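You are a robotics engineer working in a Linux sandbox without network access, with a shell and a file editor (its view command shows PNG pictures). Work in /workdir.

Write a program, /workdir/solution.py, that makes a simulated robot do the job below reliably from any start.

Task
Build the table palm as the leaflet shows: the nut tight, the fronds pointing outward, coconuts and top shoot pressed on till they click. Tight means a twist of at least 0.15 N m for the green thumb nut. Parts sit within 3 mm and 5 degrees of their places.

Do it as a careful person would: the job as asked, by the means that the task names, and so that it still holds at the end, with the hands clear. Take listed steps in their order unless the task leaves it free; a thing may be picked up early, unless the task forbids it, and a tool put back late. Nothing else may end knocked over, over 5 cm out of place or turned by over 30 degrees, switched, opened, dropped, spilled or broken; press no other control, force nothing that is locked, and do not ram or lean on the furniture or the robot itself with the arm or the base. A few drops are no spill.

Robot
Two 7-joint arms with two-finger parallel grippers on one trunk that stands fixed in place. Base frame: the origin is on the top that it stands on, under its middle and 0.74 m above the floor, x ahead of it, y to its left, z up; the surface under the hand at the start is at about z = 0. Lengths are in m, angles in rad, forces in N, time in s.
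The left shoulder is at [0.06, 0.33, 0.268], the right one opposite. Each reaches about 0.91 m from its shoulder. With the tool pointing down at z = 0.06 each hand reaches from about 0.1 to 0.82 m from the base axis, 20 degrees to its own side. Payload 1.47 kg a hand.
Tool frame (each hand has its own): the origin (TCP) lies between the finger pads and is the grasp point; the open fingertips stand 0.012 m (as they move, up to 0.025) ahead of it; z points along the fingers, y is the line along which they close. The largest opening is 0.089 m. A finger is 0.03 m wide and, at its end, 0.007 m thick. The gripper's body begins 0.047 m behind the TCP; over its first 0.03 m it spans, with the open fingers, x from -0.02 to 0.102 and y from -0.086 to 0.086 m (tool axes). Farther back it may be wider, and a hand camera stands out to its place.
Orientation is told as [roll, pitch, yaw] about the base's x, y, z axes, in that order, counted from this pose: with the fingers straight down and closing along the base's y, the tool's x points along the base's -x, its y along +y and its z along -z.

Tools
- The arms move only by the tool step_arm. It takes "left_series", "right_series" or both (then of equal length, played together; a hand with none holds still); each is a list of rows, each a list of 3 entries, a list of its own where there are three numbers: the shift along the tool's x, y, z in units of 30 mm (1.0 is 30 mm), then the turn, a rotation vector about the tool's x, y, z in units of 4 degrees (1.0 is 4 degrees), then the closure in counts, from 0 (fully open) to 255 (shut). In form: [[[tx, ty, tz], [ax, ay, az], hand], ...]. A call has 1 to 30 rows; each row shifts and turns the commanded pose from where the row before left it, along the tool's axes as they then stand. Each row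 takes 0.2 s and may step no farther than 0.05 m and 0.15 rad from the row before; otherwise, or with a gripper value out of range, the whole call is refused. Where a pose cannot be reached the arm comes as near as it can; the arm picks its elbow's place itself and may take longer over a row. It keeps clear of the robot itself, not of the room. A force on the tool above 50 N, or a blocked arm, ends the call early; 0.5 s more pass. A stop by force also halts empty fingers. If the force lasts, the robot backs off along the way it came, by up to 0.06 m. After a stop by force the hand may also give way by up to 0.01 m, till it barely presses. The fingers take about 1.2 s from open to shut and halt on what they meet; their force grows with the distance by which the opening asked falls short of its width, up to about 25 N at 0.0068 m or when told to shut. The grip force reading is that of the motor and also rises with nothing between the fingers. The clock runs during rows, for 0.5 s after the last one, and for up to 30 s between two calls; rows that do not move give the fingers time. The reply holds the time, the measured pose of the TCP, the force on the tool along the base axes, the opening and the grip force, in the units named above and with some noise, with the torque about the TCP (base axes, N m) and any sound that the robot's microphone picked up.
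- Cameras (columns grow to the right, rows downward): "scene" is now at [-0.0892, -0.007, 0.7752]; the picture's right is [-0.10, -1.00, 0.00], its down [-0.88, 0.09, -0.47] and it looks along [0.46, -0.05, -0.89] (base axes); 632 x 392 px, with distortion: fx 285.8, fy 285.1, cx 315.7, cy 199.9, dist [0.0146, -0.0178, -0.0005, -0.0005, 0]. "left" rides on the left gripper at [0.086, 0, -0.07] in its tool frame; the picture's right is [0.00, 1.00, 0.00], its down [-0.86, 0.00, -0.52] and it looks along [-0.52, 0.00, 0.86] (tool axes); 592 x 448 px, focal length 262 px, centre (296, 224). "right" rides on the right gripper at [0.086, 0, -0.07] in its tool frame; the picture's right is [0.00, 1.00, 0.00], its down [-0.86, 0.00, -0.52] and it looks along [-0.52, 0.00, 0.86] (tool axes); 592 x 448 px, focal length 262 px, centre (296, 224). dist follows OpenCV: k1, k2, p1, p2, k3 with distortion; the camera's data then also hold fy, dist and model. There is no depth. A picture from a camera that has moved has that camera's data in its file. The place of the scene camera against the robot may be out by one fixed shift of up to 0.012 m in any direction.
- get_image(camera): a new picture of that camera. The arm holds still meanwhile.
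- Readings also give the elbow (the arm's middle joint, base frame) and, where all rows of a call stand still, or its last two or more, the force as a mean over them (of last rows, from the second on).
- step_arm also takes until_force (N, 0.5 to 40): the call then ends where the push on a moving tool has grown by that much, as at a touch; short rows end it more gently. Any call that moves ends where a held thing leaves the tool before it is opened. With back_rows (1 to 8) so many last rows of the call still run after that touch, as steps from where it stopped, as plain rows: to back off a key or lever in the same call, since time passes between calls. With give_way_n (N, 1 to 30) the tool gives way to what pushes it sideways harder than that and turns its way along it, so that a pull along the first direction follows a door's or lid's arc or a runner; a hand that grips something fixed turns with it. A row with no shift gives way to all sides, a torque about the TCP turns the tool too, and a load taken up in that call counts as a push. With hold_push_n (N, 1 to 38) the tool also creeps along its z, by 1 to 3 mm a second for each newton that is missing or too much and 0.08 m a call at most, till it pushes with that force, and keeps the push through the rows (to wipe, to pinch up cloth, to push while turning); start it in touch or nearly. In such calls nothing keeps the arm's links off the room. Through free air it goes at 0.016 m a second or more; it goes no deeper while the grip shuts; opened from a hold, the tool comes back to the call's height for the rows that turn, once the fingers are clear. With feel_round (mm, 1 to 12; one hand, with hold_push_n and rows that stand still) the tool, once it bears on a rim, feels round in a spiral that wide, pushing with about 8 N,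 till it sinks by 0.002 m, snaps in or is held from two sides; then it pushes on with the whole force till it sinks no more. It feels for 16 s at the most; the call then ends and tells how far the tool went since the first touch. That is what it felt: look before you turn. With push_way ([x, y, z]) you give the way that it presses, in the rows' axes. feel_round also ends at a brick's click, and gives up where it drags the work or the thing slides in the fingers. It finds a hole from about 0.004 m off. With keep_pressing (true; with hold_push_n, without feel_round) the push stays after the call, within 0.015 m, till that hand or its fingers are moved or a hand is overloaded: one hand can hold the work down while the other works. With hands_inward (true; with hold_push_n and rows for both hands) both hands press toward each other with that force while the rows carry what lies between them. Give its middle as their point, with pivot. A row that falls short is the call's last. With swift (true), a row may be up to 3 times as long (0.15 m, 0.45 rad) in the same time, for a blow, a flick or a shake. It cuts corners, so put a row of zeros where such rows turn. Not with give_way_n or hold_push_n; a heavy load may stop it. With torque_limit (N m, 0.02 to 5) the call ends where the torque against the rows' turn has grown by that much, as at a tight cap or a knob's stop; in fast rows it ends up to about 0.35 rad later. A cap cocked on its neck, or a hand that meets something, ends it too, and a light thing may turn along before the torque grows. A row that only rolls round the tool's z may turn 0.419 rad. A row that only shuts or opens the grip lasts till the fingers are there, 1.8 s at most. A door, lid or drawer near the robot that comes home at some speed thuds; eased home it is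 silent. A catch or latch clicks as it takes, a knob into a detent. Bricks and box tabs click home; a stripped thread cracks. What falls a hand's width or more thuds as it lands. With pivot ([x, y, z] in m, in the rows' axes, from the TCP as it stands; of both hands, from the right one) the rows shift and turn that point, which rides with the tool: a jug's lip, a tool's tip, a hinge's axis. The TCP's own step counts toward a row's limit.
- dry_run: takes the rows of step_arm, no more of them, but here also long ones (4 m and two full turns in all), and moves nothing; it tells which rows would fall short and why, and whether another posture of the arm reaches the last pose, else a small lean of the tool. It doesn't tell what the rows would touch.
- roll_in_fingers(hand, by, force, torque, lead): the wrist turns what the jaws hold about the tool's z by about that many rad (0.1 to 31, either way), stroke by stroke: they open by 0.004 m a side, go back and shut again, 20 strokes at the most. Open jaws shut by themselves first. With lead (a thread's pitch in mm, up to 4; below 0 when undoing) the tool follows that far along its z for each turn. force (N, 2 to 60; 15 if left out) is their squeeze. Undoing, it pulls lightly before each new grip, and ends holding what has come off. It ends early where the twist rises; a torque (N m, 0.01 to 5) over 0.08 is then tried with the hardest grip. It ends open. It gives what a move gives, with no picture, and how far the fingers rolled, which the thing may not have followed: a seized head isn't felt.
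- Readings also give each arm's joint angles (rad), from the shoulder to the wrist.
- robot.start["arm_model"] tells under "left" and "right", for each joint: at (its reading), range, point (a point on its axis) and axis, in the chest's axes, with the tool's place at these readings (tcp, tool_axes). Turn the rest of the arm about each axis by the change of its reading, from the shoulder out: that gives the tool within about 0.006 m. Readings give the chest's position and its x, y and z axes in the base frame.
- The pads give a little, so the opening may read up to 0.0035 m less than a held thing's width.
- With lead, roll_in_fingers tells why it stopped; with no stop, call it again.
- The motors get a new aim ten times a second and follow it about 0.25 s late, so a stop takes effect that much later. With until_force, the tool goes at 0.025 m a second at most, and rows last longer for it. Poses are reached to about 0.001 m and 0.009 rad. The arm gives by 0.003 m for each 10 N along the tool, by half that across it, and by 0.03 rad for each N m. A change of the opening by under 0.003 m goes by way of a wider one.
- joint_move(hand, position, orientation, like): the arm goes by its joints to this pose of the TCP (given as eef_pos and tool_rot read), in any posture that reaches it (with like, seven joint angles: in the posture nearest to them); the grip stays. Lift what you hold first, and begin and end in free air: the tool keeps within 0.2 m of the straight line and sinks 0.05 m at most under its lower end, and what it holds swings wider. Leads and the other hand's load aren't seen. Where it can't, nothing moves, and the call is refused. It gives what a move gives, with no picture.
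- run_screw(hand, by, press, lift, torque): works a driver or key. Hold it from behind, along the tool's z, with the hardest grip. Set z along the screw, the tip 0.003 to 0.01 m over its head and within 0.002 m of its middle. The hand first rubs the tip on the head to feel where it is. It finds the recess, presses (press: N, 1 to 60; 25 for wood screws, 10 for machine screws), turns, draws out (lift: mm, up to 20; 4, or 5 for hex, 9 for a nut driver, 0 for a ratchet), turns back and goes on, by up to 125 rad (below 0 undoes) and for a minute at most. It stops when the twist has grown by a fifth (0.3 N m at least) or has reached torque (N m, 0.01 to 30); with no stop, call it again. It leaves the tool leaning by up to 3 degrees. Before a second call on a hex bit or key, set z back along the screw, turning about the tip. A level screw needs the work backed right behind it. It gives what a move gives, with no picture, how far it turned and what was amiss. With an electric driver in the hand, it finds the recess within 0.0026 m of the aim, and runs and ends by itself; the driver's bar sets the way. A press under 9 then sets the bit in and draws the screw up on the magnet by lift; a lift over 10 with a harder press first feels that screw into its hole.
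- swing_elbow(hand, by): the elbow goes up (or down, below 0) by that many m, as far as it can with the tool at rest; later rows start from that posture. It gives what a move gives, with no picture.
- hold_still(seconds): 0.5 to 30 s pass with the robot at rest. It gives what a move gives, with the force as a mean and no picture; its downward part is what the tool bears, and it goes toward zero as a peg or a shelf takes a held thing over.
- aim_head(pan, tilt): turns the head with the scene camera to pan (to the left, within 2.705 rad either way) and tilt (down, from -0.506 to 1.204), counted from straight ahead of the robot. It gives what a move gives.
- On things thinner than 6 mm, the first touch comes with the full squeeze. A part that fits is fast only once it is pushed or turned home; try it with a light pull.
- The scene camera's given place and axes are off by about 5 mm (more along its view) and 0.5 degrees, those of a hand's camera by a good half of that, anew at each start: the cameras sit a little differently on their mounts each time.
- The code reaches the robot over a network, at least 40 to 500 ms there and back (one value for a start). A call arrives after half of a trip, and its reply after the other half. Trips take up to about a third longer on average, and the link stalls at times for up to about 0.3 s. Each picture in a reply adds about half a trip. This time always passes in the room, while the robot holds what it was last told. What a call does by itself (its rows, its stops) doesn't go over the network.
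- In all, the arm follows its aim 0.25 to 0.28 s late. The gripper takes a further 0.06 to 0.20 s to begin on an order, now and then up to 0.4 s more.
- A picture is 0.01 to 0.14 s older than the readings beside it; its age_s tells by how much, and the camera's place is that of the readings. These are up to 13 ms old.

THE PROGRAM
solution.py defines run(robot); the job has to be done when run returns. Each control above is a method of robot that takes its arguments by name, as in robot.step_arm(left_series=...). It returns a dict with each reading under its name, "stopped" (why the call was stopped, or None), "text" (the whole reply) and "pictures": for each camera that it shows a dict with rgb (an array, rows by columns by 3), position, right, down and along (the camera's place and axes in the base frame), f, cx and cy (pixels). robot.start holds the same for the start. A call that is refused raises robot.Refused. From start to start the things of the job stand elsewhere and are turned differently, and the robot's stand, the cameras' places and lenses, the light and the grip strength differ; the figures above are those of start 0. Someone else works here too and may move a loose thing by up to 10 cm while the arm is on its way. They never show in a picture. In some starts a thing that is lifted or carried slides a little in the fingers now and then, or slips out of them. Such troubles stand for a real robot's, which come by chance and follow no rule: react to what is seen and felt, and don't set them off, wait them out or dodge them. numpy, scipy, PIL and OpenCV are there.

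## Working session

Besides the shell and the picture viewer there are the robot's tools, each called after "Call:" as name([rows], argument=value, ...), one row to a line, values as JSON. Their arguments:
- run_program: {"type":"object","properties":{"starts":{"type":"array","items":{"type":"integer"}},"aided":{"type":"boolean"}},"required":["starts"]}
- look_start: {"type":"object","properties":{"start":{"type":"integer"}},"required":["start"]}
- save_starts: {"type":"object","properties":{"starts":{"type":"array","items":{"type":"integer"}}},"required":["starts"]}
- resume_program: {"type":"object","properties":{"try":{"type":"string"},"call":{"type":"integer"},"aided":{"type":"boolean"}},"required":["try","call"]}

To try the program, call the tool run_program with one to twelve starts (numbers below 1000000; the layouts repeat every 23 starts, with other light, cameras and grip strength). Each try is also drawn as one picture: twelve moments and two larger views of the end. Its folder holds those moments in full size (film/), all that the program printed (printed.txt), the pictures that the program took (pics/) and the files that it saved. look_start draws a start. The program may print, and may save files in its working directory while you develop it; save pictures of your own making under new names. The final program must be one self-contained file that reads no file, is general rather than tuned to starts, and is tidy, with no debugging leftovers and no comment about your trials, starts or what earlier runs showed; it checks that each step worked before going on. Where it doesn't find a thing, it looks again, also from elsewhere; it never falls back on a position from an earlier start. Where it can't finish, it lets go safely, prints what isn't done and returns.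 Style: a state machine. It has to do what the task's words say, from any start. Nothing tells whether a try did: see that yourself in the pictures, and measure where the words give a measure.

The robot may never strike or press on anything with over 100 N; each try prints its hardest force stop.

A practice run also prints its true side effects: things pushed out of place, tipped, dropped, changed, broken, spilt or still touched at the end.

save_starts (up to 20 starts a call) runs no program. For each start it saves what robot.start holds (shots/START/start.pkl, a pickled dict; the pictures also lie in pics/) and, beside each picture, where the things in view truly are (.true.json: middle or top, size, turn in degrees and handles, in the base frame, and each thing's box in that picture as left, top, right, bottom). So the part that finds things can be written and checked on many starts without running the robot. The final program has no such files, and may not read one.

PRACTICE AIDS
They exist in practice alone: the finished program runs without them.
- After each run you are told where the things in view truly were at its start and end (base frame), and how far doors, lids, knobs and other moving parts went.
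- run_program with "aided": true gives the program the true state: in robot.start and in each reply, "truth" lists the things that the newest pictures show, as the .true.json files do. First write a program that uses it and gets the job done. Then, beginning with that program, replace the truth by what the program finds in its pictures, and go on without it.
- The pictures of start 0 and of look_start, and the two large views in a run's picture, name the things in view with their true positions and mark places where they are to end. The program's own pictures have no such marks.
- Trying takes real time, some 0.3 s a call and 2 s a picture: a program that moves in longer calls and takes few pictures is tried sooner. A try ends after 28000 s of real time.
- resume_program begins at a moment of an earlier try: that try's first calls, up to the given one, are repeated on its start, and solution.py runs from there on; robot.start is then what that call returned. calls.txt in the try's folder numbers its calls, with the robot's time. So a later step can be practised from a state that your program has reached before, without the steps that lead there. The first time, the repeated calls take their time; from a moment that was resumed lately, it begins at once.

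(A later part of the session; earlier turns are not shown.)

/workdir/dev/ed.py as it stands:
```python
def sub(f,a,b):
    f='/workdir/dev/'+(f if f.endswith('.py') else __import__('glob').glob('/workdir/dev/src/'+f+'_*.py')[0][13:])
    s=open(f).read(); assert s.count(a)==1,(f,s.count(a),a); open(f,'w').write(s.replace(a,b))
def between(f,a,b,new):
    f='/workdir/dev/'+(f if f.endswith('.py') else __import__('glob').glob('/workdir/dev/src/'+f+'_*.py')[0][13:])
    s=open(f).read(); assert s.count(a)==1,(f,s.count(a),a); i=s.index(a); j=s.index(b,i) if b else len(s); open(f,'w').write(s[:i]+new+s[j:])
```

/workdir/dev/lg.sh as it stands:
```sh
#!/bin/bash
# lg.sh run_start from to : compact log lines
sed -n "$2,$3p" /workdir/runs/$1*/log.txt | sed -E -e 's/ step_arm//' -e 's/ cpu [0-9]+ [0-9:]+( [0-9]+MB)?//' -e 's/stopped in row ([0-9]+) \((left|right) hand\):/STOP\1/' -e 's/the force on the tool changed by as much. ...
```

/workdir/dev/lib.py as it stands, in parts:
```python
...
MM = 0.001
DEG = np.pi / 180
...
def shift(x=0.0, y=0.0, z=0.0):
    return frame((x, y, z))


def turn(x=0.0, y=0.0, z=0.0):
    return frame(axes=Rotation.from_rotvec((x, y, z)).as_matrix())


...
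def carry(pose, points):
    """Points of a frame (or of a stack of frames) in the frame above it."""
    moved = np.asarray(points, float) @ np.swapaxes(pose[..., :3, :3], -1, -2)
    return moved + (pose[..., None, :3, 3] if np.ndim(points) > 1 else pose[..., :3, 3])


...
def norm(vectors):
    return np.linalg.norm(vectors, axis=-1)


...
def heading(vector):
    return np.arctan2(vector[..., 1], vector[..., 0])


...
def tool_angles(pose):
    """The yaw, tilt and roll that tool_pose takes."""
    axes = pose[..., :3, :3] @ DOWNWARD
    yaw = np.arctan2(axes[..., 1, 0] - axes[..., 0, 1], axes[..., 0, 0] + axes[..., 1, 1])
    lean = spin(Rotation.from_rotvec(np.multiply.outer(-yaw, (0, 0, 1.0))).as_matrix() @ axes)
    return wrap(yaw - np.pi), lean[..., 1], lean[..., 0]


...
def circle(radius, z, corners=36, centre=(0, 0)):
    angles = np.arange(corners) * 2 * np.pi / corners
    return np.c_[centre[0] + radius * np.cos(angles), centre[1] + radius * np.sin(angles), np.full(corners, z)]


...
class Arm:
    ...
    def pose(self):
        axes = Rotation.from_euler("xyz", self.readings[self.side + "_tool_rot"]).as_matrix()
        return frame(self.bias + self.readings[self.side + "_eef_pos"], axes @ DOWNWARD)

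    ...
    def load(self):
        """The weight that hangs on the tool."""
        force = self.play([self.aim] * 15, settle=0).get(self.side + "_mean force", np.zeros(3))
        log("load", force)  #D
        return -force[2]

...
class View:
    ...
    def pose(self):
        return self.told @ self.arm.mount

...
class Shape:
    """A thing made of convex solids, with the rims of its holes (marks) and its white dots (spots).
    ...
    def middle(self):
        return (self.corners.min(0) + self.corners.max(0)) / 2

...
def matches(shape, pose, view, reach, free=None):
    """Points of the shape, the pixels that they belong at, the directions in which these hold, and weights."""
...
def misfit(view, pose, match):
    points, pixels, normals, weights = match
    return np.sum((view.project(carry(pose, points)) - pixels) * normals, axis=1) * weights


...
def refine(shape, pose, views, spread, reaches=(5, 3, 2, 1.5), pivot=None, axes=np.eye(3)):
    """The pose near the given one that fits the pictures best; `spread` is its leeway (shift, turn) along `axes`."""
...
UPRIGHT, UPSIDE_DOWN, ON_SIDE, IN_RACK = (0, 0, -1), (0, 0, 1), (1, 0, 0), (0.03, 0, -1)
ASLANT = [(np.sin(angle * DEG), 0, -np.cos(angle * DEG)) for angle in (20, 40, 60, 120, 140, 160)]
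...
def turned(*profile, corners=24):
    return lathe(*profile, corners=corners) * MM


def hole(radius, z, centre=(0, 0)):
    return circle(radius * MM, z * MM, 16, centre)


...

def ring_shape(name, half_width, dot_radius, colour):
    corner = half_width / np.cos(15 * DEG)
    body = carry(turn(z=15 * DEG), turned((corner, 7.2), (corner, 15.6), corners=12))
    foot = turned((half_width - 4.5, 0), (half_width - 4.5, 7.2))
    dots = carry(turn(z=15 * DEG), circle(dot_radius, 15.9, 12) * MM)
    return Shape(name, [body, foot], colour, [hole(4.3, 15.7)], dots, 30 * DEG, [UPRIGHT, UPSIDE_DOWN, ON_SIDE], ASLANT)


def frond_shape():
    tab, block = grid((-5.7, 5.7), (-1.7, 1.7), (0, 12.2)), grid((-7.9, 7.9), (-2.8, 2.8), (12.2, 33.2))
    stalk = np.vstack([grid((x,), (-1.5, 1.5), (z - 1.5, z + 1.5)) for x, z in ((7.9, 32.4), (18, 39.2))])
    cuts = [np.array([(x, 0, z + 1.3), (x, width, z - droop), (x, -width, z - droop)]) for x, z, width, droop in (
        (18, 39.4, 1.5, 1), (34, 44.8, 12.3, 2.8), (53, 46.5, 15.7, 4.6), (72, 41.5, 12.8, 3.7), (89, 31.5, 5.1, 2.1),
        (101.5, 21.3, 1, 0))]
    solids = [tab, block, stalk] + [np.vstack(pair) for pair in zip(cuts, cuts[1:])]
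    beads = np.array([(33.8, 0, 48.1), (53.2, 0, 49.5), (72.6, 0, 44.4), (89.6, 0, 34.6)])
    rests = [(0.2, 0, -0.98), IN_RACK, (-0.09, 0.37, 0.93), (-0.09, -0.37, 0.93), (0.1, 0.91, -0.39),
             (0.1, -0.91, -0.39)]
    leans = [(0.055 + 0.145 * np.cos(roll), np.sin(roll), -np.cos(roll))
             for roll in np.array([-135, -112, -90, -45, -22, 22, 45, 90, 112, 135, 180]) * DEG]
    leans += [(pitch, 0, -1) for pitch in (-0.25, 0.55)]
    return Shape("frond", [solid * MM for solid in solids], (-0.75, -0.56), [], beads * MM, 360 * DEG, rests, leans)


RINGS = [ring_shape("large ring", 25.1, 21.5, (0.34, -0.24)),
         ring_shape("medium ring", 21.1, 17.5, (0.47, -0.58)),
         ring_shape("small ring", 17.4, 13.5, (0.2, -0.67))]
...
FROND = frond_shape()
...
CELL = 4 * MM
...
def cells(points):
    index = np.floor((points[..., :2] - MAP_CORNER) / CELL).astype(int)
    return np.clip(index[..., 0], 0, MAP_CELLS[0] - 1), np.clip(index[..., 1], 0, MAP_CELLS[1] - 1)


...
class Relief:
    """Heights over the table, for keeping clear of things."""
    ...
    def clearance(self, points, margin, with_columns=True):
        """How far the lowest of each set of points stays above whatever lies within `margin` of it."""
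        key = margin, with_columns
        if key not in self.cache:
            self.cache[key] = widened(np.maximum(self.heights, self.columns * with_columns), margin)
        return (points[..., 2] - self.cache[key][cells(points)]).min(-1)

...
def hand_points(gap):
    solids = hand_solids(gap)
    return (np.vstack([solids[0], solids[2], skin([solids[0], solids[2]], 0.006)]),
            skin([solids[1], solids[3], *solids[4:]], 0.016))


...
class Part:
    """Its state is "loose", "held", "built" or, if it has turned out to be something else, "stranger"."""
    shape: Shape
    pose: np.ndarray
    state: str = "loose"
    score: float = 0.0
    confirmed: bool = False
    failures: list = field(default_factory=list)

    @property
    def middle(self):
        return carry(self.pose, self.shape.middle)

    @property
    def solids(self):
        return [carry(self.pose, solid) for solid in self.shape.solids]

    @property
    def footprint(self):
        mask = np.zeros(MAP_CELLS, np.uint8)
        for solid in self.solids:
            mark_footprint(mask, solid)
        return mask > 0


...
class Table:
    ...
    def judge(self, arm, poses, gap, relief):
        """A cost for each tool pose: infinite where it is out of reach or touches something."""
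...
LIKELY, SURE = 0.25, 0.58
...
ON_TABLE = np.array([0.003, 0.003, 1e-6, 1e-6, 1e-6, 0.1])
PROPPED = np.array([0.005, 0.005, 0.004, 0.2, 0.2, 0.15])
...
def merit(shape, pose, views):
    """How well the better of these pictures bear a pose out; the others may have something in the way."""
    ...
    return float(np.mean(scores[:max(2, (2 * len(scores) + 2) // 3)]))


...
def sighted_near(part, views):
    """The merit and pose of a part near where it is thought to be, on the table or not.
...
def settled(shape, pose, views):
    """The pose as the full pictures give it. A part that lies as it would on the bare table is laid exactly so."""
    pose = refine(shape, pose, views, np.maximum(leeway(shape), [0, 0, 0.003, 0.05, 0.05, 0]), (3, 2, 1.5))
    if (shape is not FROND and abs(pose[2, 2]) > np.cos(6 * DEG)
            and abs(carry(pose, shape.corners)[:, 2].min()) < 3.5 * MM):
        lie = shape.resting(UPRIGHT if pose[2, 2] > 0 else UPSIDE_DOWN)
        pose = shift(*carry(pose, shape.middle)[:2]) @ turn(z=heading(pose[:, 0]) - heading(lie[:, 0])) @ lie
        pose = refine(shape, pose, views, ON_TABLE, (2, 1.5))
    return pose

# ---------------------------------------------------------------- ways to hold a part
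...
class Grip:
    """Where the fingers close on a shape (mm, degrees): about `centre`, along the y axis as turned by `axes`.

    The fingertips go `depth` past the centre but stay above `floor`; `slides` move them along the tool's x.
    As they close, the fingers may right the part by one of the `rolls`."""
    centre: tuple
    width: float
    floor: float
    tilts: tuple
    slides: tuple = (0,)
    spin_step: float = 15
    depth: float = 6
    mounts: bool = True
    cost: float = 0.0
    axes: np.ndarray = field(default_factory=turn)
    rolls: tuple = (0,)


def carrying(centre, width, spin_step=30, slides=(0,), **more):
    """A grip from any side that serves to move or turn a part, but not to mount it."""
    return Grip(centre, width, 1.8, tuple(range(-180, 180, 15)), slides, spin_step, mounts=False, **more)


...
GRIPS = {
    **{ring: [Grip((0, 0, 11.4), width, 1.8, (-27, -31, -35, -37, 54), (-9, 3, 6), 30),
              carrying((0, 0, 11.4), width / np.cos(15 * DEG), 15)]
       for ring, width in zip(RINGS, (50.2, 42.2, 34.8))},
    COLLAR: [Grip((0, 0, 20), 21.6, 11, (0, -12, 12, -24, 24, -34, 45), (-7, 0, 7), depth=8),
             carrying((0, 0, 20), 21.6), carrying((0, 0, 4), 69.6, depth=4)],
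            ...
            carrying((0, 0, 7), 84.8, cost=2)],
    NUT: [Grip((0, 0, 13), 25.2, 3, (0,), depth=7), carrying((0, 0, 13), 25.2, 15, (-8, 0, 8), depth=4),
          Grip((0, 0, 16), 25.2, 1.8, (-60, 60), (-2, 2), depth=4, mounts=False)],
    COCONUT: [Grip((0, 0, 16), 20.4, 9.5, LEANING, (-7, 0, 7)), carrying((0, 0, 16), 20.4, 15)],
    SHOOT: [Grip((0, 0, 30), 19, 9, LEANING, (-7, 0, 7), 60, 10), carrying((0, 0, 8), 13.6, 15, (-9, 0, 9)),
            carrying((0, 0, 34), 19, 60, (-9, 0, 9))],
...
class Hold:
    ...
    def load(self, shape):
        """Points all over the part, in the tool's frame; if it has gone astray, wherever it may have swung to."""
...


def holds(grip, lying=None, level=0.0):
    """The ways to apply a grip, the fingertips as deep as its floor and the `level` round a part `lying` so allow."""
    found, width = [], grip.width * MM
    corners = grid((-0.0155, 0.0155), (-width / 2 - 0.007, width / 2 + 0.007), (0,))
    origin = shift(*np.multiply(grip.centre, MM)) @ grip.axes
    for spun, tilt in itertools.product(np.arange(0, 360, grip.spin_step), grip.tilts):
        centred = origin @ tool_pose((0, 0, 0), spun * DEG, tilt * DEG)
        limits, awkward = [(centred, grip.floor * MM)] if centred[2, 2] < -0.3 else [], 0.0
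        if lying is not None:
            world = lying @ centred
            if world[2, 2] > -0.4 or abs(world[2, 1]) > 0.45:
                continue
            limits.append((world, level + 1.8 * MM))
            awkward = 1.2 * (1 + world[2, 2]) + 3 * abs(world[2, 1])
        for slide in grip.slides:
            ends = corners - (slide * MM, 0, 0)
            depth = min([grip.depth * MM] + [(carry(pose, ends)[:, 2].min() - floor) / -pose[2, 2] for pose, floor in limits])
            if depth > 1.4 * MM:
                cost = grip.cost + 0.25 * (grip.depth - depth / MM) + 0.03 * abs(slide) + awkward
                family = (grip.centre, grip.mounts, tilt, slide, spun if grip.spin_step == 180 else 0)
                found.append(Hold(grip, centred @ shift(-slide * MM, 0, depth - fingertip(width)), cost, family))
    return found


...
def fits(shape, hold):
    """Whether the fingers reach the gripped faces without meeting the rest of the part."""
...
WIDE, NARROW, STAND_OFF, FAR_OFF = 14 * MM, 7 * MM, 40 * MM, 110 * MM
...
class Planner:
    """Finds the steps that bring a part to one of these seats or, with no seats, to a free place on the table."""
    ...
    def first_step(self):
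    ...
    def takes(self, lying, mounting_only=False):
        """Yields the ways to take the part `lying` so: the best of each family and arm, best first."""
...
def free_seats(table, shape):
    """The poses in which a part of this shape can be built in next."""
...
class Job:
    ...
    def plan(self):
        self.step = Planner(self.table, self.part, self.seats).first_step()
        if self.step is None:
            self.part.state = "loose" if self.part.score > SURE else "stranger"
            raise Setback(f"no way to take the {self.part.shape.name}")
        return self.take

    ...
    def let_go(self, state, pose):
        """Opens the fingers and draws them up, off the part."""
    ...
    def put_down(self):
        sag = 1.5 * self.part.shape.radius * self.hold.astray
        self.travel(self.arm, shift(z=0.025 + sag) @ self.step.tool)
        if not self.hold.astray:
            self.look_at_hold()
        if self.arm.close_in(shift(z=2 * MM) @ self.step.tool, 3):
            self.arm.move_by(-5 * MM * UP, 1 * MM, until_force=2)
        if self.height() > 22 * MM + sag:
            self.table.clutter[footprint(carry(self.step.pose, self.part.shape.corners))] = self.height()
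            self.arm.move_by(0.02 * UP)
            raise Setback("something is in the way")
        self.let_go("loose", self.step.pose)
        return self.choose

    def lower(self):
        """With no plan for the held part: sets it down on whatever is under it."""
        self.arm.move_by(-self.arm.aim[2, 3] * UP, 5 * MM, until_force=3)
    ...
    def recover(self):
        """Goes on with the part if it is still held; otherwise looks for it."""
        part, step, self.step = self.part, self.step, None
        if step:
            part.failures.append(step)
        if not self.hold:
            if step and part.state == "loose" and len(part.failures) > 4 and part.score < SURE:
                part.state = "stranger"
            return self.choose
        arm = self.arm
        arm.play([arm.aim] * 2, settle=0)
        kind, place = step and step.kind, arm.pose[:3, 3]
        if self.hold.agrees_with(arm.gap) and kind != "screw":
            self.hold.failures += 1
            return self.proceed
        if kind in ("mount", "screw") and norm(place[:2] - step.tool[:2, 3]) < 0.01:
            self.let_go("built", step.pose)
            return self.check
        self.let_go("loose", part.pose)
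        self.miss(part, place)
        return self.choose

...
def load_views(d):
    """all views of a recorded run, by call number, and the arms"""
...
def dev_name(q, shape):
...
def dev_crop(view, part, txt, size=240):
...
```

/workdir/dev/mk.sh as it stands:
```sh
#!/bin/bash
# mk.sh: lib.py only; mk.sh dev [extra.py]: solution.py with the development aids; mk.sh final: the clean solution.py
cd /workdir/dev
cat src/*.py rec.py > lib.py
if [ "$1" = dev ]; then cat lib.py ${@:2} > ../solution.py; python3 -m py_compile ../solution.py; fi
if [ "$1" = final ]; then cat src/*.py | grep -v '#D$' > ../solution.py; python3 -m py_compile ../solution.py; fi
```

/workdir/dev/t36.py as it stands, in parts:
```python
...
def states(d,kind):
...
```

View /workdir/v/a.png

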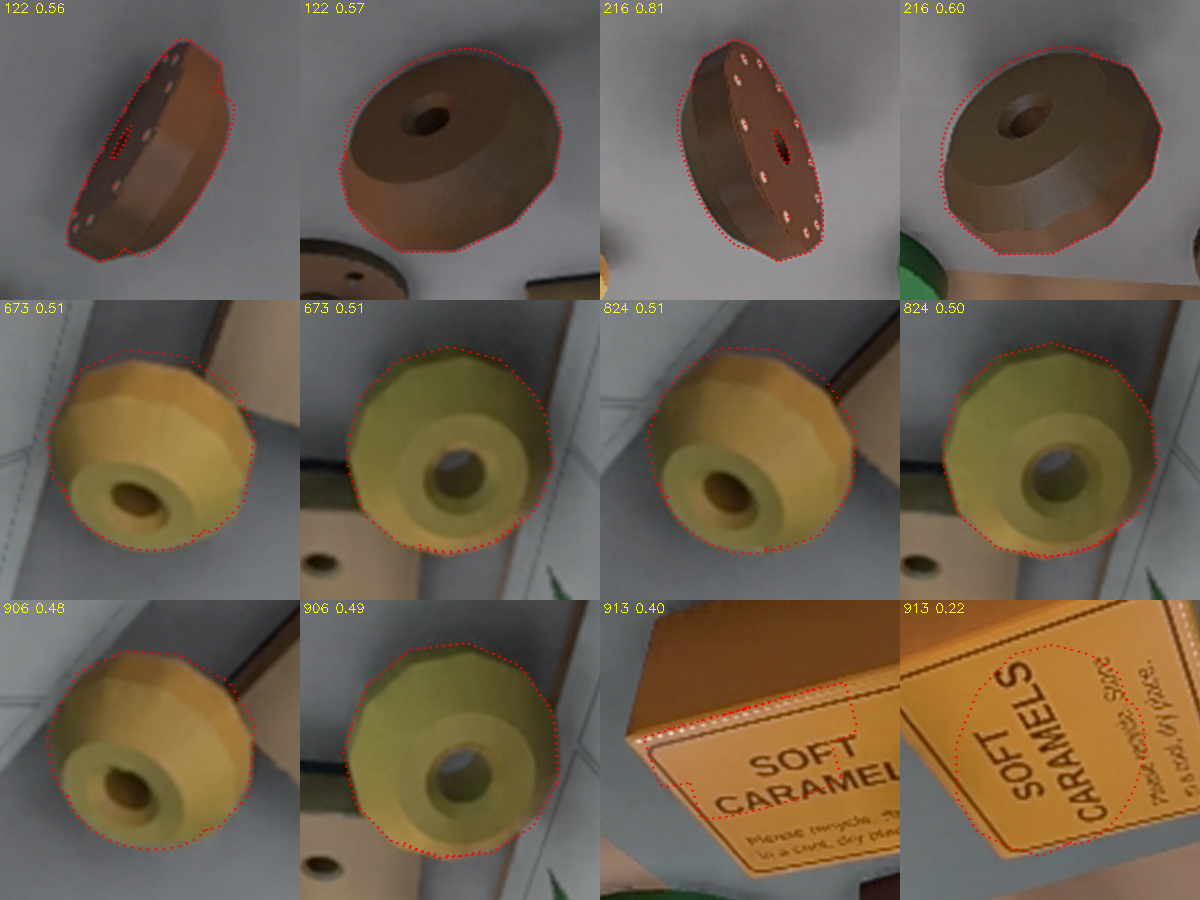

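```bash
cd /workdir/dev; export OMP_NUM_THREADS=1 OPENBLAS_NUM_THREADS=1; cat > x5.py <<'EOF'
from t36 import *
d='/workdir/runs/029_start208'
arms,V=load_views(d); J=next(states(d,'choose'))[1]
def ring(hw,dr,col,rb,h):
    corner=hw/np.cos(15*DEG)
    body=carry(turn(z=15*DEG),turned((corner,h),(corner,15.6),corners=12))
    solid=np.vstack([body,turned((rb,0))])
    dots=carry(turn(z=15*DEG),circle(dr,15.9,12)*MM)
    return Shape('r',[solid],col,[hole(4.3,15.7),hole(rb,0)[::-1],hole(5.3,0),carry(turn(z=15*DEG),circle(corner*MM,h*MM,12))],dots,30*DEG)
ims=[]
for a,s,hw,dr in ((122,RINGS[0],25.1,21.5),(216,RINGS[0],25.1,21.5),(673,RINGS[2],17.4,13.5),(906,RINGS[2],17.4,13.5)):
    vs=[V[k] for k in [k for k in V if k>a][:2]]
    for w in vs: w.arm=J.arms[w.arm.side=='right']
    q0=pickle.load(open('/tmp/q%d.pkl'%a,'rb')); res=[]
    for dr_ in (6,7,8,9):
        for h in (7,8,9,10,11):
            m=ring(hw,dr,s.hue,hw-dr_,h)
            q=refine(m,refine(m,q0,vs,PROPPED,(8,5,3,2)),vs,PROPPED,(3,2,1.5))
            f=[matches(m,q,w,2) for w in vs]; e=np.concatenate([misfit(w,q,x) for w,x in zip(vs,f)]); wt=np.concatenate([x[3] for x in f])
            res.append((np.sum(wt*np.exp(-(e/.5)**2))/len(e),dr_,h,q,m))
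    res.sort(key=first,reverse=True); print(a,[('%.2f'%r[0],r[1],r[2]) for r in res[:5]])
    _,_,_,q,m=res[0]; print('  ','%.2f'%merit(m,q,vs),(carry(q,m.middle)*1000).round(1),(-q[2,:3]).round(2),'low %.1f'%(1000*carry(q,m.corners)[:,2].min()))
    ims.append(np.hstack([dev_crop(w,Part(m,q),'',300) for w in vs]))
cv2.imwrite('../v/a.png',np.vstack([np.hstack(ims[:2]),np.hstack(ims[2:])]))
EOF
timeout 300 python3 x5.py; sed -n 1,60p src/c_view.py >/dev/null
```

```text
122 [('0.53', 6, 8), ('0.49', 6, 7), ('0.49', 6, 9), ('0.47', 6, 10), ('0.45', 6, 11)]
   0.71 [ 340.2 -302.    23.5] [ 0.97 -0.25 -0.  ] low -2.5
216 [('0.53', 6, 8), ('0.51', 6, 7), ('0.47', 6, 9), ('0.47', 6, 10), ('0.46', 6, 11)]
   0.82 [ 337.3 -311.3   22.7] [ 0.97 -0.26 -0.  ] low -3.3
673 [('0.52', 6, 8), ('0.51', 6, 7), ('0.49', 6, 9), ('0.47', 7, 8), ('0.47', 6, 10)]
   0.62 [484.2 -84.4  14.8] [0.45 0.   0.9 ] low 0.0
906 [('0.51', 6, 8), ('0.48', 6, 7), ('0.48', 6, 9), ('0.47', 7, 9), ('0.44', 7, 8)]
   0.60 [484.1 -84.4  14.7] [0.38 0.21 0.9 ] low 0.2
```

View /workdir/v/a.png

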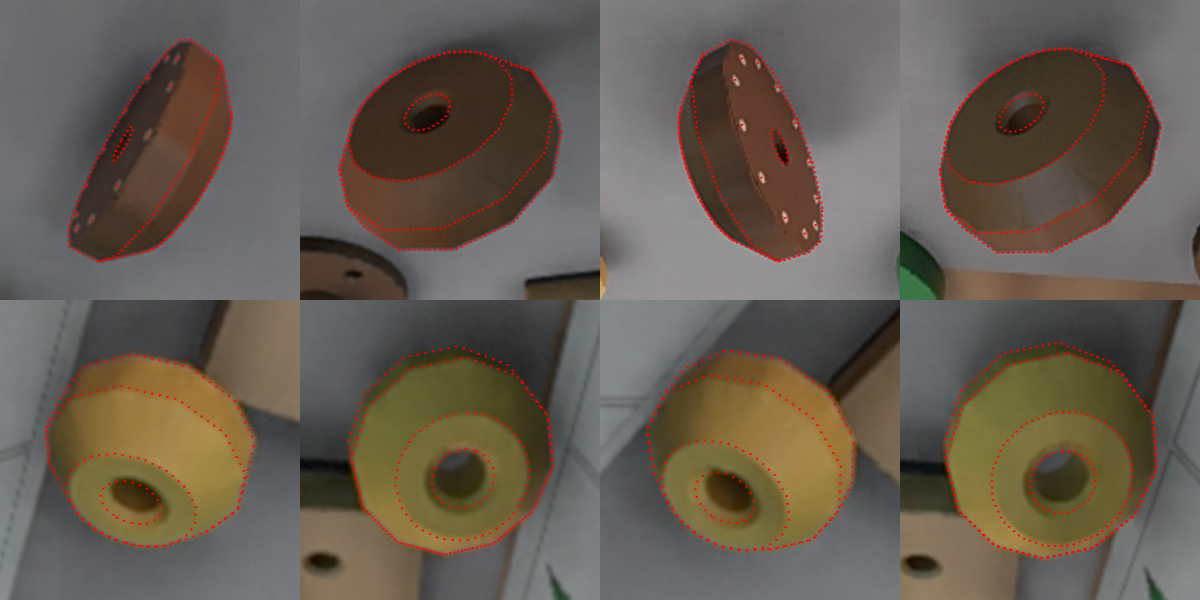

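```bash
cd /workdir/dev; ./lg.sh 029_start208 76 90 150; ./lg.sh 029_start208 140 156 150;  echo; ./lg.sh 029_start216 925 1010 120 | grep -v "^ #"; grep -a "^found\|^locate\|== survey\|== seek" ../runs/029_start216/log.txt | tail -42 | cut -c1-60 | paste -sd'|' | cut -c1-2500
```

```text
== lift large ring call 93
 #94 147.1 r n6 [0.5493 -0.2518 0.0694] F[-0.3 0.2 0.2] M[0.01 0.01 0.01] g0.0477/26 
in hand 0.56/0.56/0.67 [ 0. 0. 0.1 -0.2 0.5 0. ]
== proceed large ring call 95
step put down:r 1.0 a54/-9 open 64 at [ 334. -309. 25.] tool [ 10. -36. -0.] out None
== put_down large ring call 95
 #97 153.2 r n26 [0.3632 -0.3055 0.0583] F[-0.3 0.6 -0.4] M[-0.02 -0.03 -0.01] g0.0477/27 
in hand 0.93/0.87/0.67 [-0.1 -0. 0.7 -0. 0.8 -0.1]
 #99 155.1 {uf: 3} r n6 [0.3632 -0.3062 0.0396] F[-0.8 0.0 -0.9] M[0.01 -0.03 0.01] g0.0477/27 
 #100 156.3 {uf: 3} r n3 [0.362 -0.3053 0.0352] F[0.2 0.0 -0.9] M[0.02 0.0 -0.02] g0.0477/27 
 #101 158.2 {uf: 2} r n6 [0.3622 -0.3049 0.0316] F[0.3 -0.1 0.6] M[0.02 0.02 0.0] g0.0477/27 STOP6 the force on the tool changed by as muc 
 #102 159.4 r n1 [0.3621 -0.3049 0.0316] F[0.0 -1.2 0.5] M[0.03 -0.03 0.0] g0.0559/0 
 #103 160.6 r n3 [0.3623 -0.3049 0.0442] F[-0.4 -0.3 0.3] M[-0.01 0.02 0.0] g0.0559/0 
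 #104 162.1 r n5 [0.3616 -0.3051 0.0724] F[-0.8 -0.9 0.9] M[-0.02 -0.01 0.01] g0.0559/0 
SCRAMBLED to [ 0.342 -0.308 0.0251] [-0. -1. 0.]
locate 0.48 survey 0.59
== plan large ring call 159
== take large ring call 159
step take:l 2.0 a-37/6 > mount:l 1.3 a-37/6 open 64 at [ 64. -144. 0.] tool [-18. -37. -0.] out [-0. -0. 0.04]
 #160 253.1 l n1 [0.0464 -0.151 0.076] F[0.5 0.4 -0.3] M[0.04 -0.02 -0.01] g0.0636/0 
 #162 255.8 l n10 [0.0704 -0.1444 0.0687] F[-0.1 -0.5 0.0] M[0.02 0.01 0.06] g0.0636/0 
hover 0.49
 refit [-0.1 -0.1 0. 0. -0. -0. ]
 #164 258.5 {uf: 5} l n10 [0.0695 -0.1447 0.034] F[0.0 0.4 0.1] M[-0.02 -0.03 0.0] g0.0636/0 
 #165 259.9 {uf: 5} l n4 [0.0695 -0.1448 0.0286] F[-0.3 0.7 0.4] M[-0.01 0.0 0.02] g0.0636/0 
 #166 261.6 l n1 [0.0695 -0.145 0.0287] F[0.3 0.5 2.6] M[-0.02 0.02 -0.04] g0.0502/27 
 #167 262.4 l n1 [0.0695 -0.145 0.0287] F[-1.5 0.6 2.1] M[0.0 0.02 -0.01] g0.0502/27 
gap 50.2 of 50.2 [ 0.4 -0.1 0.3 -4.3 -0.5 -6.4]
in hand 0.48/0.41/0.00 [-0.3 0.2 0.3 -0.2 -0.3 -0.2]
== lift large ring call 168
 #169 264.4 l n6 [0.07 -0.1444 0.0674] F[0.2 -0.2 -0.7] M[0.04 -0.01 -0.01] g0.0502/27 
in hand 0.68/0.59/0.48 [-0.1 0.1 2.5 0. -0.1 -0.2]

in hand 0.47/0.39/0.53 [-0.2 0. 1.9 0.1 0.5 0. ]
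SCRAMBLED to [ 0.342 -0.308 0.0126] [-0.2588 0.9659 -0. ]
== choose nut call 761
== seek nut call 761
== choose nut call 770
found nut 0.6 [ 341. -306. 13.] tilt 90
== locate nut call 770
locate 0.67 survey 0.60
== plan nut call 776
== take nut call 776
step take:r 5.4 b75/0 > put down:r 5.3 b75/0 > take:r 4.3 c60/-2 > put down:r 3.7 c60/-2 > take:r 0.8 a0/0 > mount:r 0.0
hover 0.71
 refit [-0.1 -0.2 -0.4 -1.3 -0.8 0.2]
gap 22.9 of 25.2 [-0.4 -0.5 0.6 -5.5 -1.1 -4.2]
in hand 0.61/0.50/0.00 [ 0.1 0. 2. 0. 2.9 -0. ]
== lift nut call 785
in hand 0.82/0.80/0.61 [-0.1 -0. 0.5 -0.1 -0.3 -0.1]
== proceed nut call 787
step put down:r 5.3 b75/0 > take:r 4.3 c60/-2 > put down:r 3.7 c60/-2 > take:r 0.8 a0/0 > mount:r 0.0 a0/0 open 39 at [ 
== put_down nut call 787
in hand 0.83/0.78/0.61 [-0. 0. 0.6 -0.1 -0.1 -0.1]
== choose nut call 796
== locate nut call 796
locate 0.78 survey 0.67
== plan nut call 802
== take nut call 802
step take:r 5.5 b75/0 > put down:r 5.3 b75/0 > take:r 4.3 c60/-2 > put down:r 3.7 c60/-2 > take:r 0.8 a0/0 > mount:r 0.0
hover 0.75
 refit [-0.1 0.1 -0.1 -1.2 0.8 -0.6]
gap 23.7 of 25.2 [ 0.6 0.1 -0.3 -5.9 2.3 -3.5]
in hand 0.58/0.40/0.00 [0.1 0.1 2.3 0. 2.3 0.1]
== lift nut call 811
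in hand 0.75/0.71/0.58 [-0.1 -0. 0.6 -0.1 -0.2 -0.1]
== proceed nut call 813
step put down:r 5.3 b75/0 > take:r 4.3 c60/-2 > put down:r 3.7 c60/-2 > take:r 0.8 a0/0 > mount:r 0.0 a0/0 open 39 at [ 
== put_down nut call 813
in hand 0.75/0.64/0.58 [ 0. 0. 0.7 -0.1 -0.6 -0.1]
== choose nut call 822
== locate nut call 822
locate 0.72 survey 0.78
== plan nut call 828
== take nut call 828
step take:r 5.4 b75/0 > put down:r 5.3 b75/0 > take:r 4.3 c60/-2 > put down:r 3.7 c60/-2 > take:r 0.8 a0/0 > mount:r 0.0
== seek coconut  call 475 cpu 108 23:35:54 116MB|found coconut 0.58 [ 362. -288.   10.] tilt 90|locate 0.54 survey 0.58|locate 0.49 survey 0.47|locate 0.39 survey 0.41|locate 0.57 survey 0.54|locate 0.72 survey 0.69|== seek crown  call 668 cpu 130 23:40:49 117MB|found crown 0.63 [ 328. -305.   17.] tilt 0|locate 0.60 survey 0.63|locate 0.75 survey 0.62|== seek nut  call 761 cpu 140 23:43:10 117MB|found nut 0.6 [ 341. -306.   13.] tilt 90|locate 0.67 survey 0.60|locate 0.78 survey 0.67|locate 0.72 survey 0.78|locate 0.73 survey 0.72|locate 0.72 survey 0.73|locate 0.71 survey 0.72|locate 0.72 survey 0.71|locate 0.74 survey 0.72|locate 0.71 survey 0.74|locate 0.73 survey 0.71|locate 0.73 survey 0.73|locate 0.72 survey 0.73|locate 0.73 survey 0.72|locate 0.73 survey 0.73|locate 0.73 survey 0.73|locate 0.73 survey 0.73|locate 0.74 survey 0.73|locate 0.72 survey 0.74|locate 0.74 survey 0.72|locate 0.66 survey 0.74|locate 0.66 survey 0.66|locate 0.68 survey 0.66|locate 0.67 survey 0.68|locate 0.65 survey 0.67|locate 0.66 survey 0.65|locate 0.68 survey 0.66|locate 0.66 survey 0.68|locate 0.68 survey 0.66|locate 0.65 survey 0.68
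```

```bash
cd /workdir/dev; export OMP_NUM_THREADS=1 OPENBLAS_NUM_THREADS=1; cat > x6.py <<'EOF'
from t36 import *
d='/workdir/runs/029_start208'
arms,V=load_views(d); S=[(n,J) for n,J,v in states(d,'choose')]; J=[J for n,J in S if n<=679][-1]; T=J.table
ims=[]
for k in [k for k in V if k>673][:2]:
    w=V[k]; w.arm=J.arms[w.arm.side=='right']; ims.append(cv2.resize((255*(w.rgb[...,::-1]/255.)**.7).astype(np.uint8),None,fx=1.2,fy=1.2))
cv2.imwrite('../v/a.png',np.hstack(ims))
i,j=cells(np.array([.484,-.085])); print((T.clutter[i-12:i+13:2,j-14:j+15:2]*1000).round().astype(int))
print([(p.shape.name,p.state,(p.middle*1000).round()) for p in T.parts if norm(p.middle[:2]-(.484,-.085))<.13])
EOF
timeout 300 python3 x6.py
```

```text
[[ 0  0  0  0  0  0  0  0  0  0  0  0  0  0  0]
 [10 10  0  0  0  0  0  0  0  0  0  0  0  0  0]
 [12  0  0  0  0  0  0  0  0  0  0  0  0  0  0]
 [12  0  0  0  0  0  0  0  0  0  0  0  0  0  0]
 [10  0  0  0  0  0  0  0  0  0  0  0  0  0  0]
 [ 0  0  0  0  0  0  0  0  0  0  0  0  0  0  0]
 [ 0  0  0  0  0  0  0  0  0  0  0  0  0  0  0]
 [ 0  0  0  0  0  0  0  0  0  0  0  0  0  0  0]
 [ 0  0  0  0  0  0  0  0  0  0  0  0  0  0  0]
 [ 9 11 14 14  9  0  0  0  0  0  0  0  0  0  0]
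 [24 25 24 23 22 20 20 21 17 16 16 22 23 23 23]
 [70 76 70 68 63 60 61 67 69 70 71 76 74 73 70]
 [68 62 73 69 79 74 74 70 67 67 71 71 68 68 67]]
[('coconut', 'loose', array([ 374., -124.,   14.])), ('coconut', 'loose', array([389., -72.,  14.])), ('coconut', 'loose', array([ 468., -112.,   10.])), ('small ring', 'stranger', array([484., -86.,  14.]))]
```

View /workdir/v/a.png

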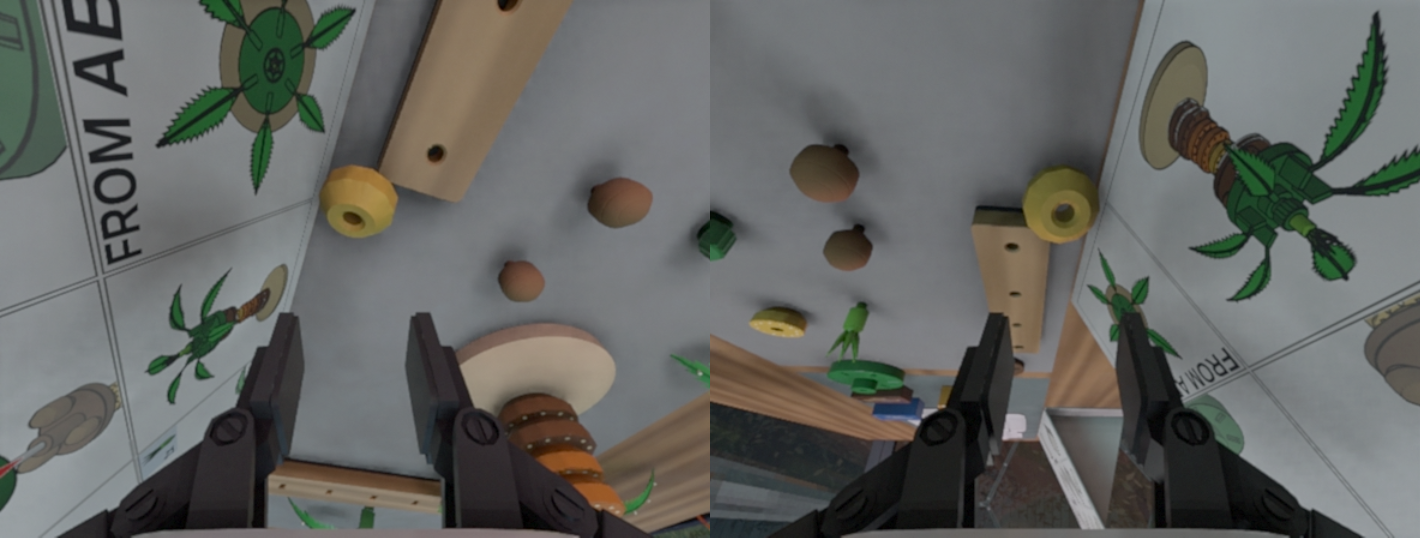

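```bash
cd /workdir/dev; cat > e30.py <<'EOF'
from ed import *
between('f','def ring_shape','def frond_shape','''def ring_shape(name, half_width, dot_radius, colour):
    corner = half_width / np.cos(15 * DEG)
    band = carry(turn(z=15 * DEG), turned((corner, 8), (corner, 15.6), corners=12))
    dots = carry(turn(z=15 * DEG), circle(dot_radius, 15.9, 12) * MM)
    marks = [hole(4.3, 15.7), hole(5.5, -0.1), hole(half_width - 6, -0.1)]
    return Shape(name, [np.vstack([band, turned((half_width - 6, 0))])], colour, marks, dots, 30 * DEG,
                 [UPRIGHT, UPSIDE_DOWN, ON_SIDE], ASLANT)


''')
sub('j','''    As they close, the fingers may right the part by one of the `rolls`."""''','''    It can be turned about the shape's z by `spin_step` (0: by any angle). As they close, the fingers may right the
    part by one of the `rolls`."""''')
sub('j','''    spin_step: float = 15
''','''    spin_step: float = 0
''')
sub('j','def carrying(centre, width, spin_step=30, slides','def carrying(centre, width, spin_step=0, slides')
sub('j','''              carrying((0, 0, 11.4), width / np.cos(15 * DEG), 15)]''','''              carrying((0, 0, 11.4), width / np.cos(15 * DEG))]''')
sub('j','''carrying((0, 0, 13), 25.2, 15, (-8, 0, 8), depth=4),
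          Grip((0, 0, 16), 25.2, 1.8, (-60, 60), (-2, 2), depth=4, mounts=False)],''','''carrying((0, 0, 13), 25.2, 0, (-8, 0, 8), depth=4),
          Grip((0, 0, 16.5), 25.2, 1.8, (-65, -60, 60, 65), (-3, -1, 1, 3), depth=4, mounts=False)],''')
sub('j','carrying((0, 0, 16), 20.4, 15)],','carrying((0, 0, 16), 20.4)],')
sub('j','carrying((0, 0, 8), 13.6, 15, (-9, 0, 9))','carrying((0, 0, 8), 13.6, 0, (-9, 0, 9))')
sub('j','''    for spun, tilt in itertools.product(np.arange(0, 360, grip.spin_step), grip.tilts):
''','''    aligned = 0 if grip.spin_step or lying is None else heading(lying[2]) / DEG
    for spun, tilt in itertools.product(aligned + np.arange(0, 360, grip.spin_step or 15), grip.tilts):
''')
sub('m','''        self.let_go("loose", self.step.pose)
        return self.choose

    def lower''','''        self.let_go("loose", self.step.pose)
        self.part.put_down += 1
        return self.choose

    def lower''')
sub('h','''    failures: list = field(default_factory=list)
''','''    failures: list = field(default_factory=list)
    put_down: int = 0
''')
sub('m','''            self.part.state = "loose" if self.part.score > SURE else "stranger"
''','')
EOF
python3 e30.py; ./mk.sh; export OMP_NUM_THREADS=1 OPENBLAS_NUM_THREADS=1; cat > x7.py <<'EOF'
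from t36 import *
d='/workdir/runs/029_start208'
arms,V=load_views(d); S=[(n,J) for n,J,v in states(d,'choose')]; J=[J for n,J in S if n<=679][-1]; T=J.table
p=min(T.parts,key=lambda p:norm(p.middle[:2]-(.484,-.085))); p.state='loose'
vs=[V[k] for k in [k for k in V if k>673][:2]]
for w in vs: w.arm=J.arms[w.arm.side=='right']
sc,q=sighted_near(p,vs); p.pose=settled(p.shape,q,vs); print(sc,p.middle,-p.pose[2,:3])
for drop in (0,1):
    if drop: T.parts.remove(min(T.parts,key=lambda p:norm(p.middle[:2]-(.468,-.112))))
    t=time.time(); q=Planner(T,p,free_seats(T,p.shape)).first_step(); print(q and (dev_name(q,p.shape),(np.array(tool_angles(q.tool))/DEG).round()),time.time()-t)
    for st in list(Planner(T,p).takes(p.pose))[:6]: print('  ',dev_name(st,p.shape),(np.array(tool_angles(st.tool))/DEG).round())
d='/workdir/runs/029_start216'
for n,J,v in states(d,'lift'):
    if n>=811: break
T=J.table; p=J.part; p.state='loose'; p.pose=J.step.pose; print(p.middle,p.pose[2,:3])
for dz in (0,-.001,-.002):
  for yaw in (0,45,90,135,180,225,270,315):
    p.pose=shift(*J.step.pose[:3,3])@turn(z=yaw*DEG)@shift(*-J.step.pose[:3,3])@shift(z=dz)@J.step.pose
    q=Planner(T,p,free_seats(T,p.shape)).first_step(); print(dz,yaw,q and dev_name(q,p.shape),flush=True)
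    if dz and yaw: break
EOF
timeout 500 python3 x7.py
```

```text
0.6041346251582995 [ 0.4841 -0.0845  0.0147] [ 0.4352 -0.0132  0.9002]
None 0.1169583797454834
None 0.10454249382019043
[ 0.3414 -0.3069  0.0103] [-0.9967 -0.0758  0.0293]
0 0 take:r 4.3 c65/-1 > put down:r 3.8 c65/-1 > take:r 0.8 a0/0 > mount:r 0.0 a0/0
0 45 take:l 4.1 c65/-1 > put down:l 3.4 c65/-1 > take:r 0.8 a0/0 > mount:r 0.0 a0/0
0 90 take:r 4.7 c65/-1 > put down:r 3.8 c65/-1 > take:r 0.8 a0/0 > mount:r 0.0 a0/0
0 135 take:l 4.9 c65/-1 > put down:l 3.4 c65/-1 > take:r 0.8 a0/0 > mount:r 0.0 a0/0
0 180 take:l 5.6 b90/-8 > put down:l 5.2 b90/-8 > take:r 4.2 c60/-1 > put down:r 3.7 c60/-1 > take:r 0.8 a0/0 > mount:r 0.0 a0/0
0 225 take:r 7.5 c65/-1 > put down:r 3.8 c65/-1 > take:r 0.8 a0/0 > mount:r 0.0 a0/0
0 270 take:r 4.9 c65/-1 > put down:r 3.8 c65/-1 > take:r 0.8 a0/0 > mount:r 0.0 a0/0
0 315 take:r 4.3 c65/-1 > put down:r 3.8 c65/-1 > take:r 0.8 a0/0 > mount:r 0.0 a0/0
-0.001 0 take:r 5.0 b75/0 > put down:r 5.0 b75/0 > take:r 4.0 c65/-1 > put down:r 3.8 c65/-1 > take:r 0.8 a0/0 > mount:r 0.0 a0/0
-0.001 45 take:r 5.2 b75/0 > put down:r 5.0 b75/0 > take:r 4.0 c65/-1 > put down:r 3.8 c65/-1 > take:r 0.8 a0/0 > mount:r 0.0 a0/0
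-0.002 0 take:r 5.3 b75/0 > put down:r 5.0 b75/0 > take:r 4.0 c65/-1 > put down:r 3.8 c65/-1 > take:r 0.8 a0/0 > mount:r 0.0 a0/0
-0.002 45 take:r 5.4 b75/0 > put down:r 5.0 b75/0 > take:r 4.0 c65/-1 > put down:r 3.8 c65/-1 > take:r 0.8 a0/0 > mount:r 0.0 a0/0
```

```bash
cd /workdir/dev; cat > e31.py <<'EOF'
from ed import *
sub('m','''        self.part.put_down += 1
''','''        self.part.failures.append(self.step)
''')
sub('h','''    put_down: int = 0
''','')
sub('m','''            if step and part.state == "loose" and len(part.failures) > 4 and part.score < SURE:
''','''            if step and part.score < SURE and [failed.kind for failed in part.failures] == ["take"] * 5:
''')
sub('i','''        pose = refine(shape, pose, views, ON_TABLE, (2, 1.5))
    return pose''','''        pose = refine(shape, pose, views, ON_TABLE, (2, 1.5))
    sunk = max(-carry(pose, shape.corners)[:, 2].min(), 0) * (shape is not FROND)
    return shift(z=sunk / 2) @ pose''')
EOF
python3 e31.py; ./mk.sh; export OMP_NUM_THREADS=1 OPENBLAS_NUM_THREADS=1; cat > x8.py <<'EOF'
from t36 import *
d='/workdir/runs/029_start208'
arms,V=load_views(d); S=[(n,J) for n,J,v in states(d,'choose')]; J=[J for n,J in S if n<=679][-1]; T=J.table
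p=min(T.parts,key=lambda p:norm(p.middle[:2]-(.484,-.085))); p.state='loose'
vs=[V[k] for k in [k for k in V if k>673][:2]]
for w in vs: w.arm=J.arms[w.arm.side=='right']
sc,q=sighted_near(p,vs); p.pose=settled(p.shape,q,vs)
T.parts.remove(min(T.parts,key=lambda p:norm(p.middle[:2]-(.468,-.112))))
i,j=cells(np.array([.484,-.085])); print((T.clutter[i:i+40:2,j-14:j+15:4]*1000).round().astype(int).T)
pl=Planner(T,p); grip=GRIPS[p.shape][1]
A=[h for h in holds(grip,p.pose) if fits(p.shape,h)]; tools=p.pose@np.array([h.pose for h in A]); gap=A[0].width+NARROW
f,b=hand_points(round(gap,3)); cf=pl.ground.clearance(carry(tools,f),CELL); cb=pl.ground.clearance(carry(tools,b),2*CELL)-.005
o=np.argsort(-np.minimum(cf,cb))
print(len(A))
for k in o[:12]: print((np.array(tool_angles(tools[k]))/DEG).round(),'%.1f %.1f'%(cf[k]*1e3,cb[k]*1e3),[T.judge(a,tools[k:k+1],gap,Relief(T.clutter*0,T.feet))[0].round(1) for a in T.arms])
EOF
timeout 500 python3 x8.py
```

```text
[[  0   0   0   9  24  70  68  82  95 112 126 136 160 165 177 205 217 217 210 216]
 [  0   0   0  14  24  70  73  81  95 127 125 128 164 165 177 191 201 213 209 223]
 [  0   0   0   9  22  63  79  82  95 102 102 106 161 166 171 170 185 252 244 239]
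 [  0   0   0   0  20  61  74  82  88  93 124 138 165 164 163 215 212 228 237 234]
 [  0   0   0   0  17  69  67  90  97 102 116 133 151 161 172 182 195 222 234 232]
 [  0   0   0   0  16  71  71  88  89  90 125 151 152 158 164 199 232 227 232 234]
 [  0   0   0   0  23  74  68  80  95 116 122 130 150 165 173 204 203 217 208 253]
 [  0   0   0   0  23  70  67  90  90 111 133 133 161 164 176 193 206 215 215 252]]
28
[47.  7. 13.] -0.4 -11.8 [np.float64(0.6), np.float64(0.8)]
[-133.   -7.  -13.] -0.4 -11.8 [np.float64(0.6), np.float64(inf)]
[61. 20.  7.] -1.1 -13.3 [np.float64(0.2), np.float64(inf)]
[-135.    8.  -13.] -4.4 -15.0 [np.float64(0.6), np.float64(inf)]
[-119.  -20.   -7.] -1.1 -15.0 [np.float64(0.1), np.float64(inf)]
[74.  4. -0.] -41.4 -34.3 [np.float64(0.2), np.float64(0.3)]
[-106.  -19.    0.] -43.0 -41.2 [np.float64(0.1), np.float64(1.0)]
[74. 19. -0.] -43.0 -41.2 [np.float64(0.2), np.float64(1.0)]
[-120.   -5.   -6.] -48.0 -19.1 [np.float64(0.1), np.float64(1.3)]
[60.  5.  6.] -48.0 -19.1 [np.float64(0.2), np.float64(0.7)]
[-106.   -4.    0.] -48.5 -34.3 [np.float64(0.1), np.float64(0.4)]
[-121.   10.   -7.] -50.8 -26.3 [np.float64(0.2), np.float64(1.8)]
```

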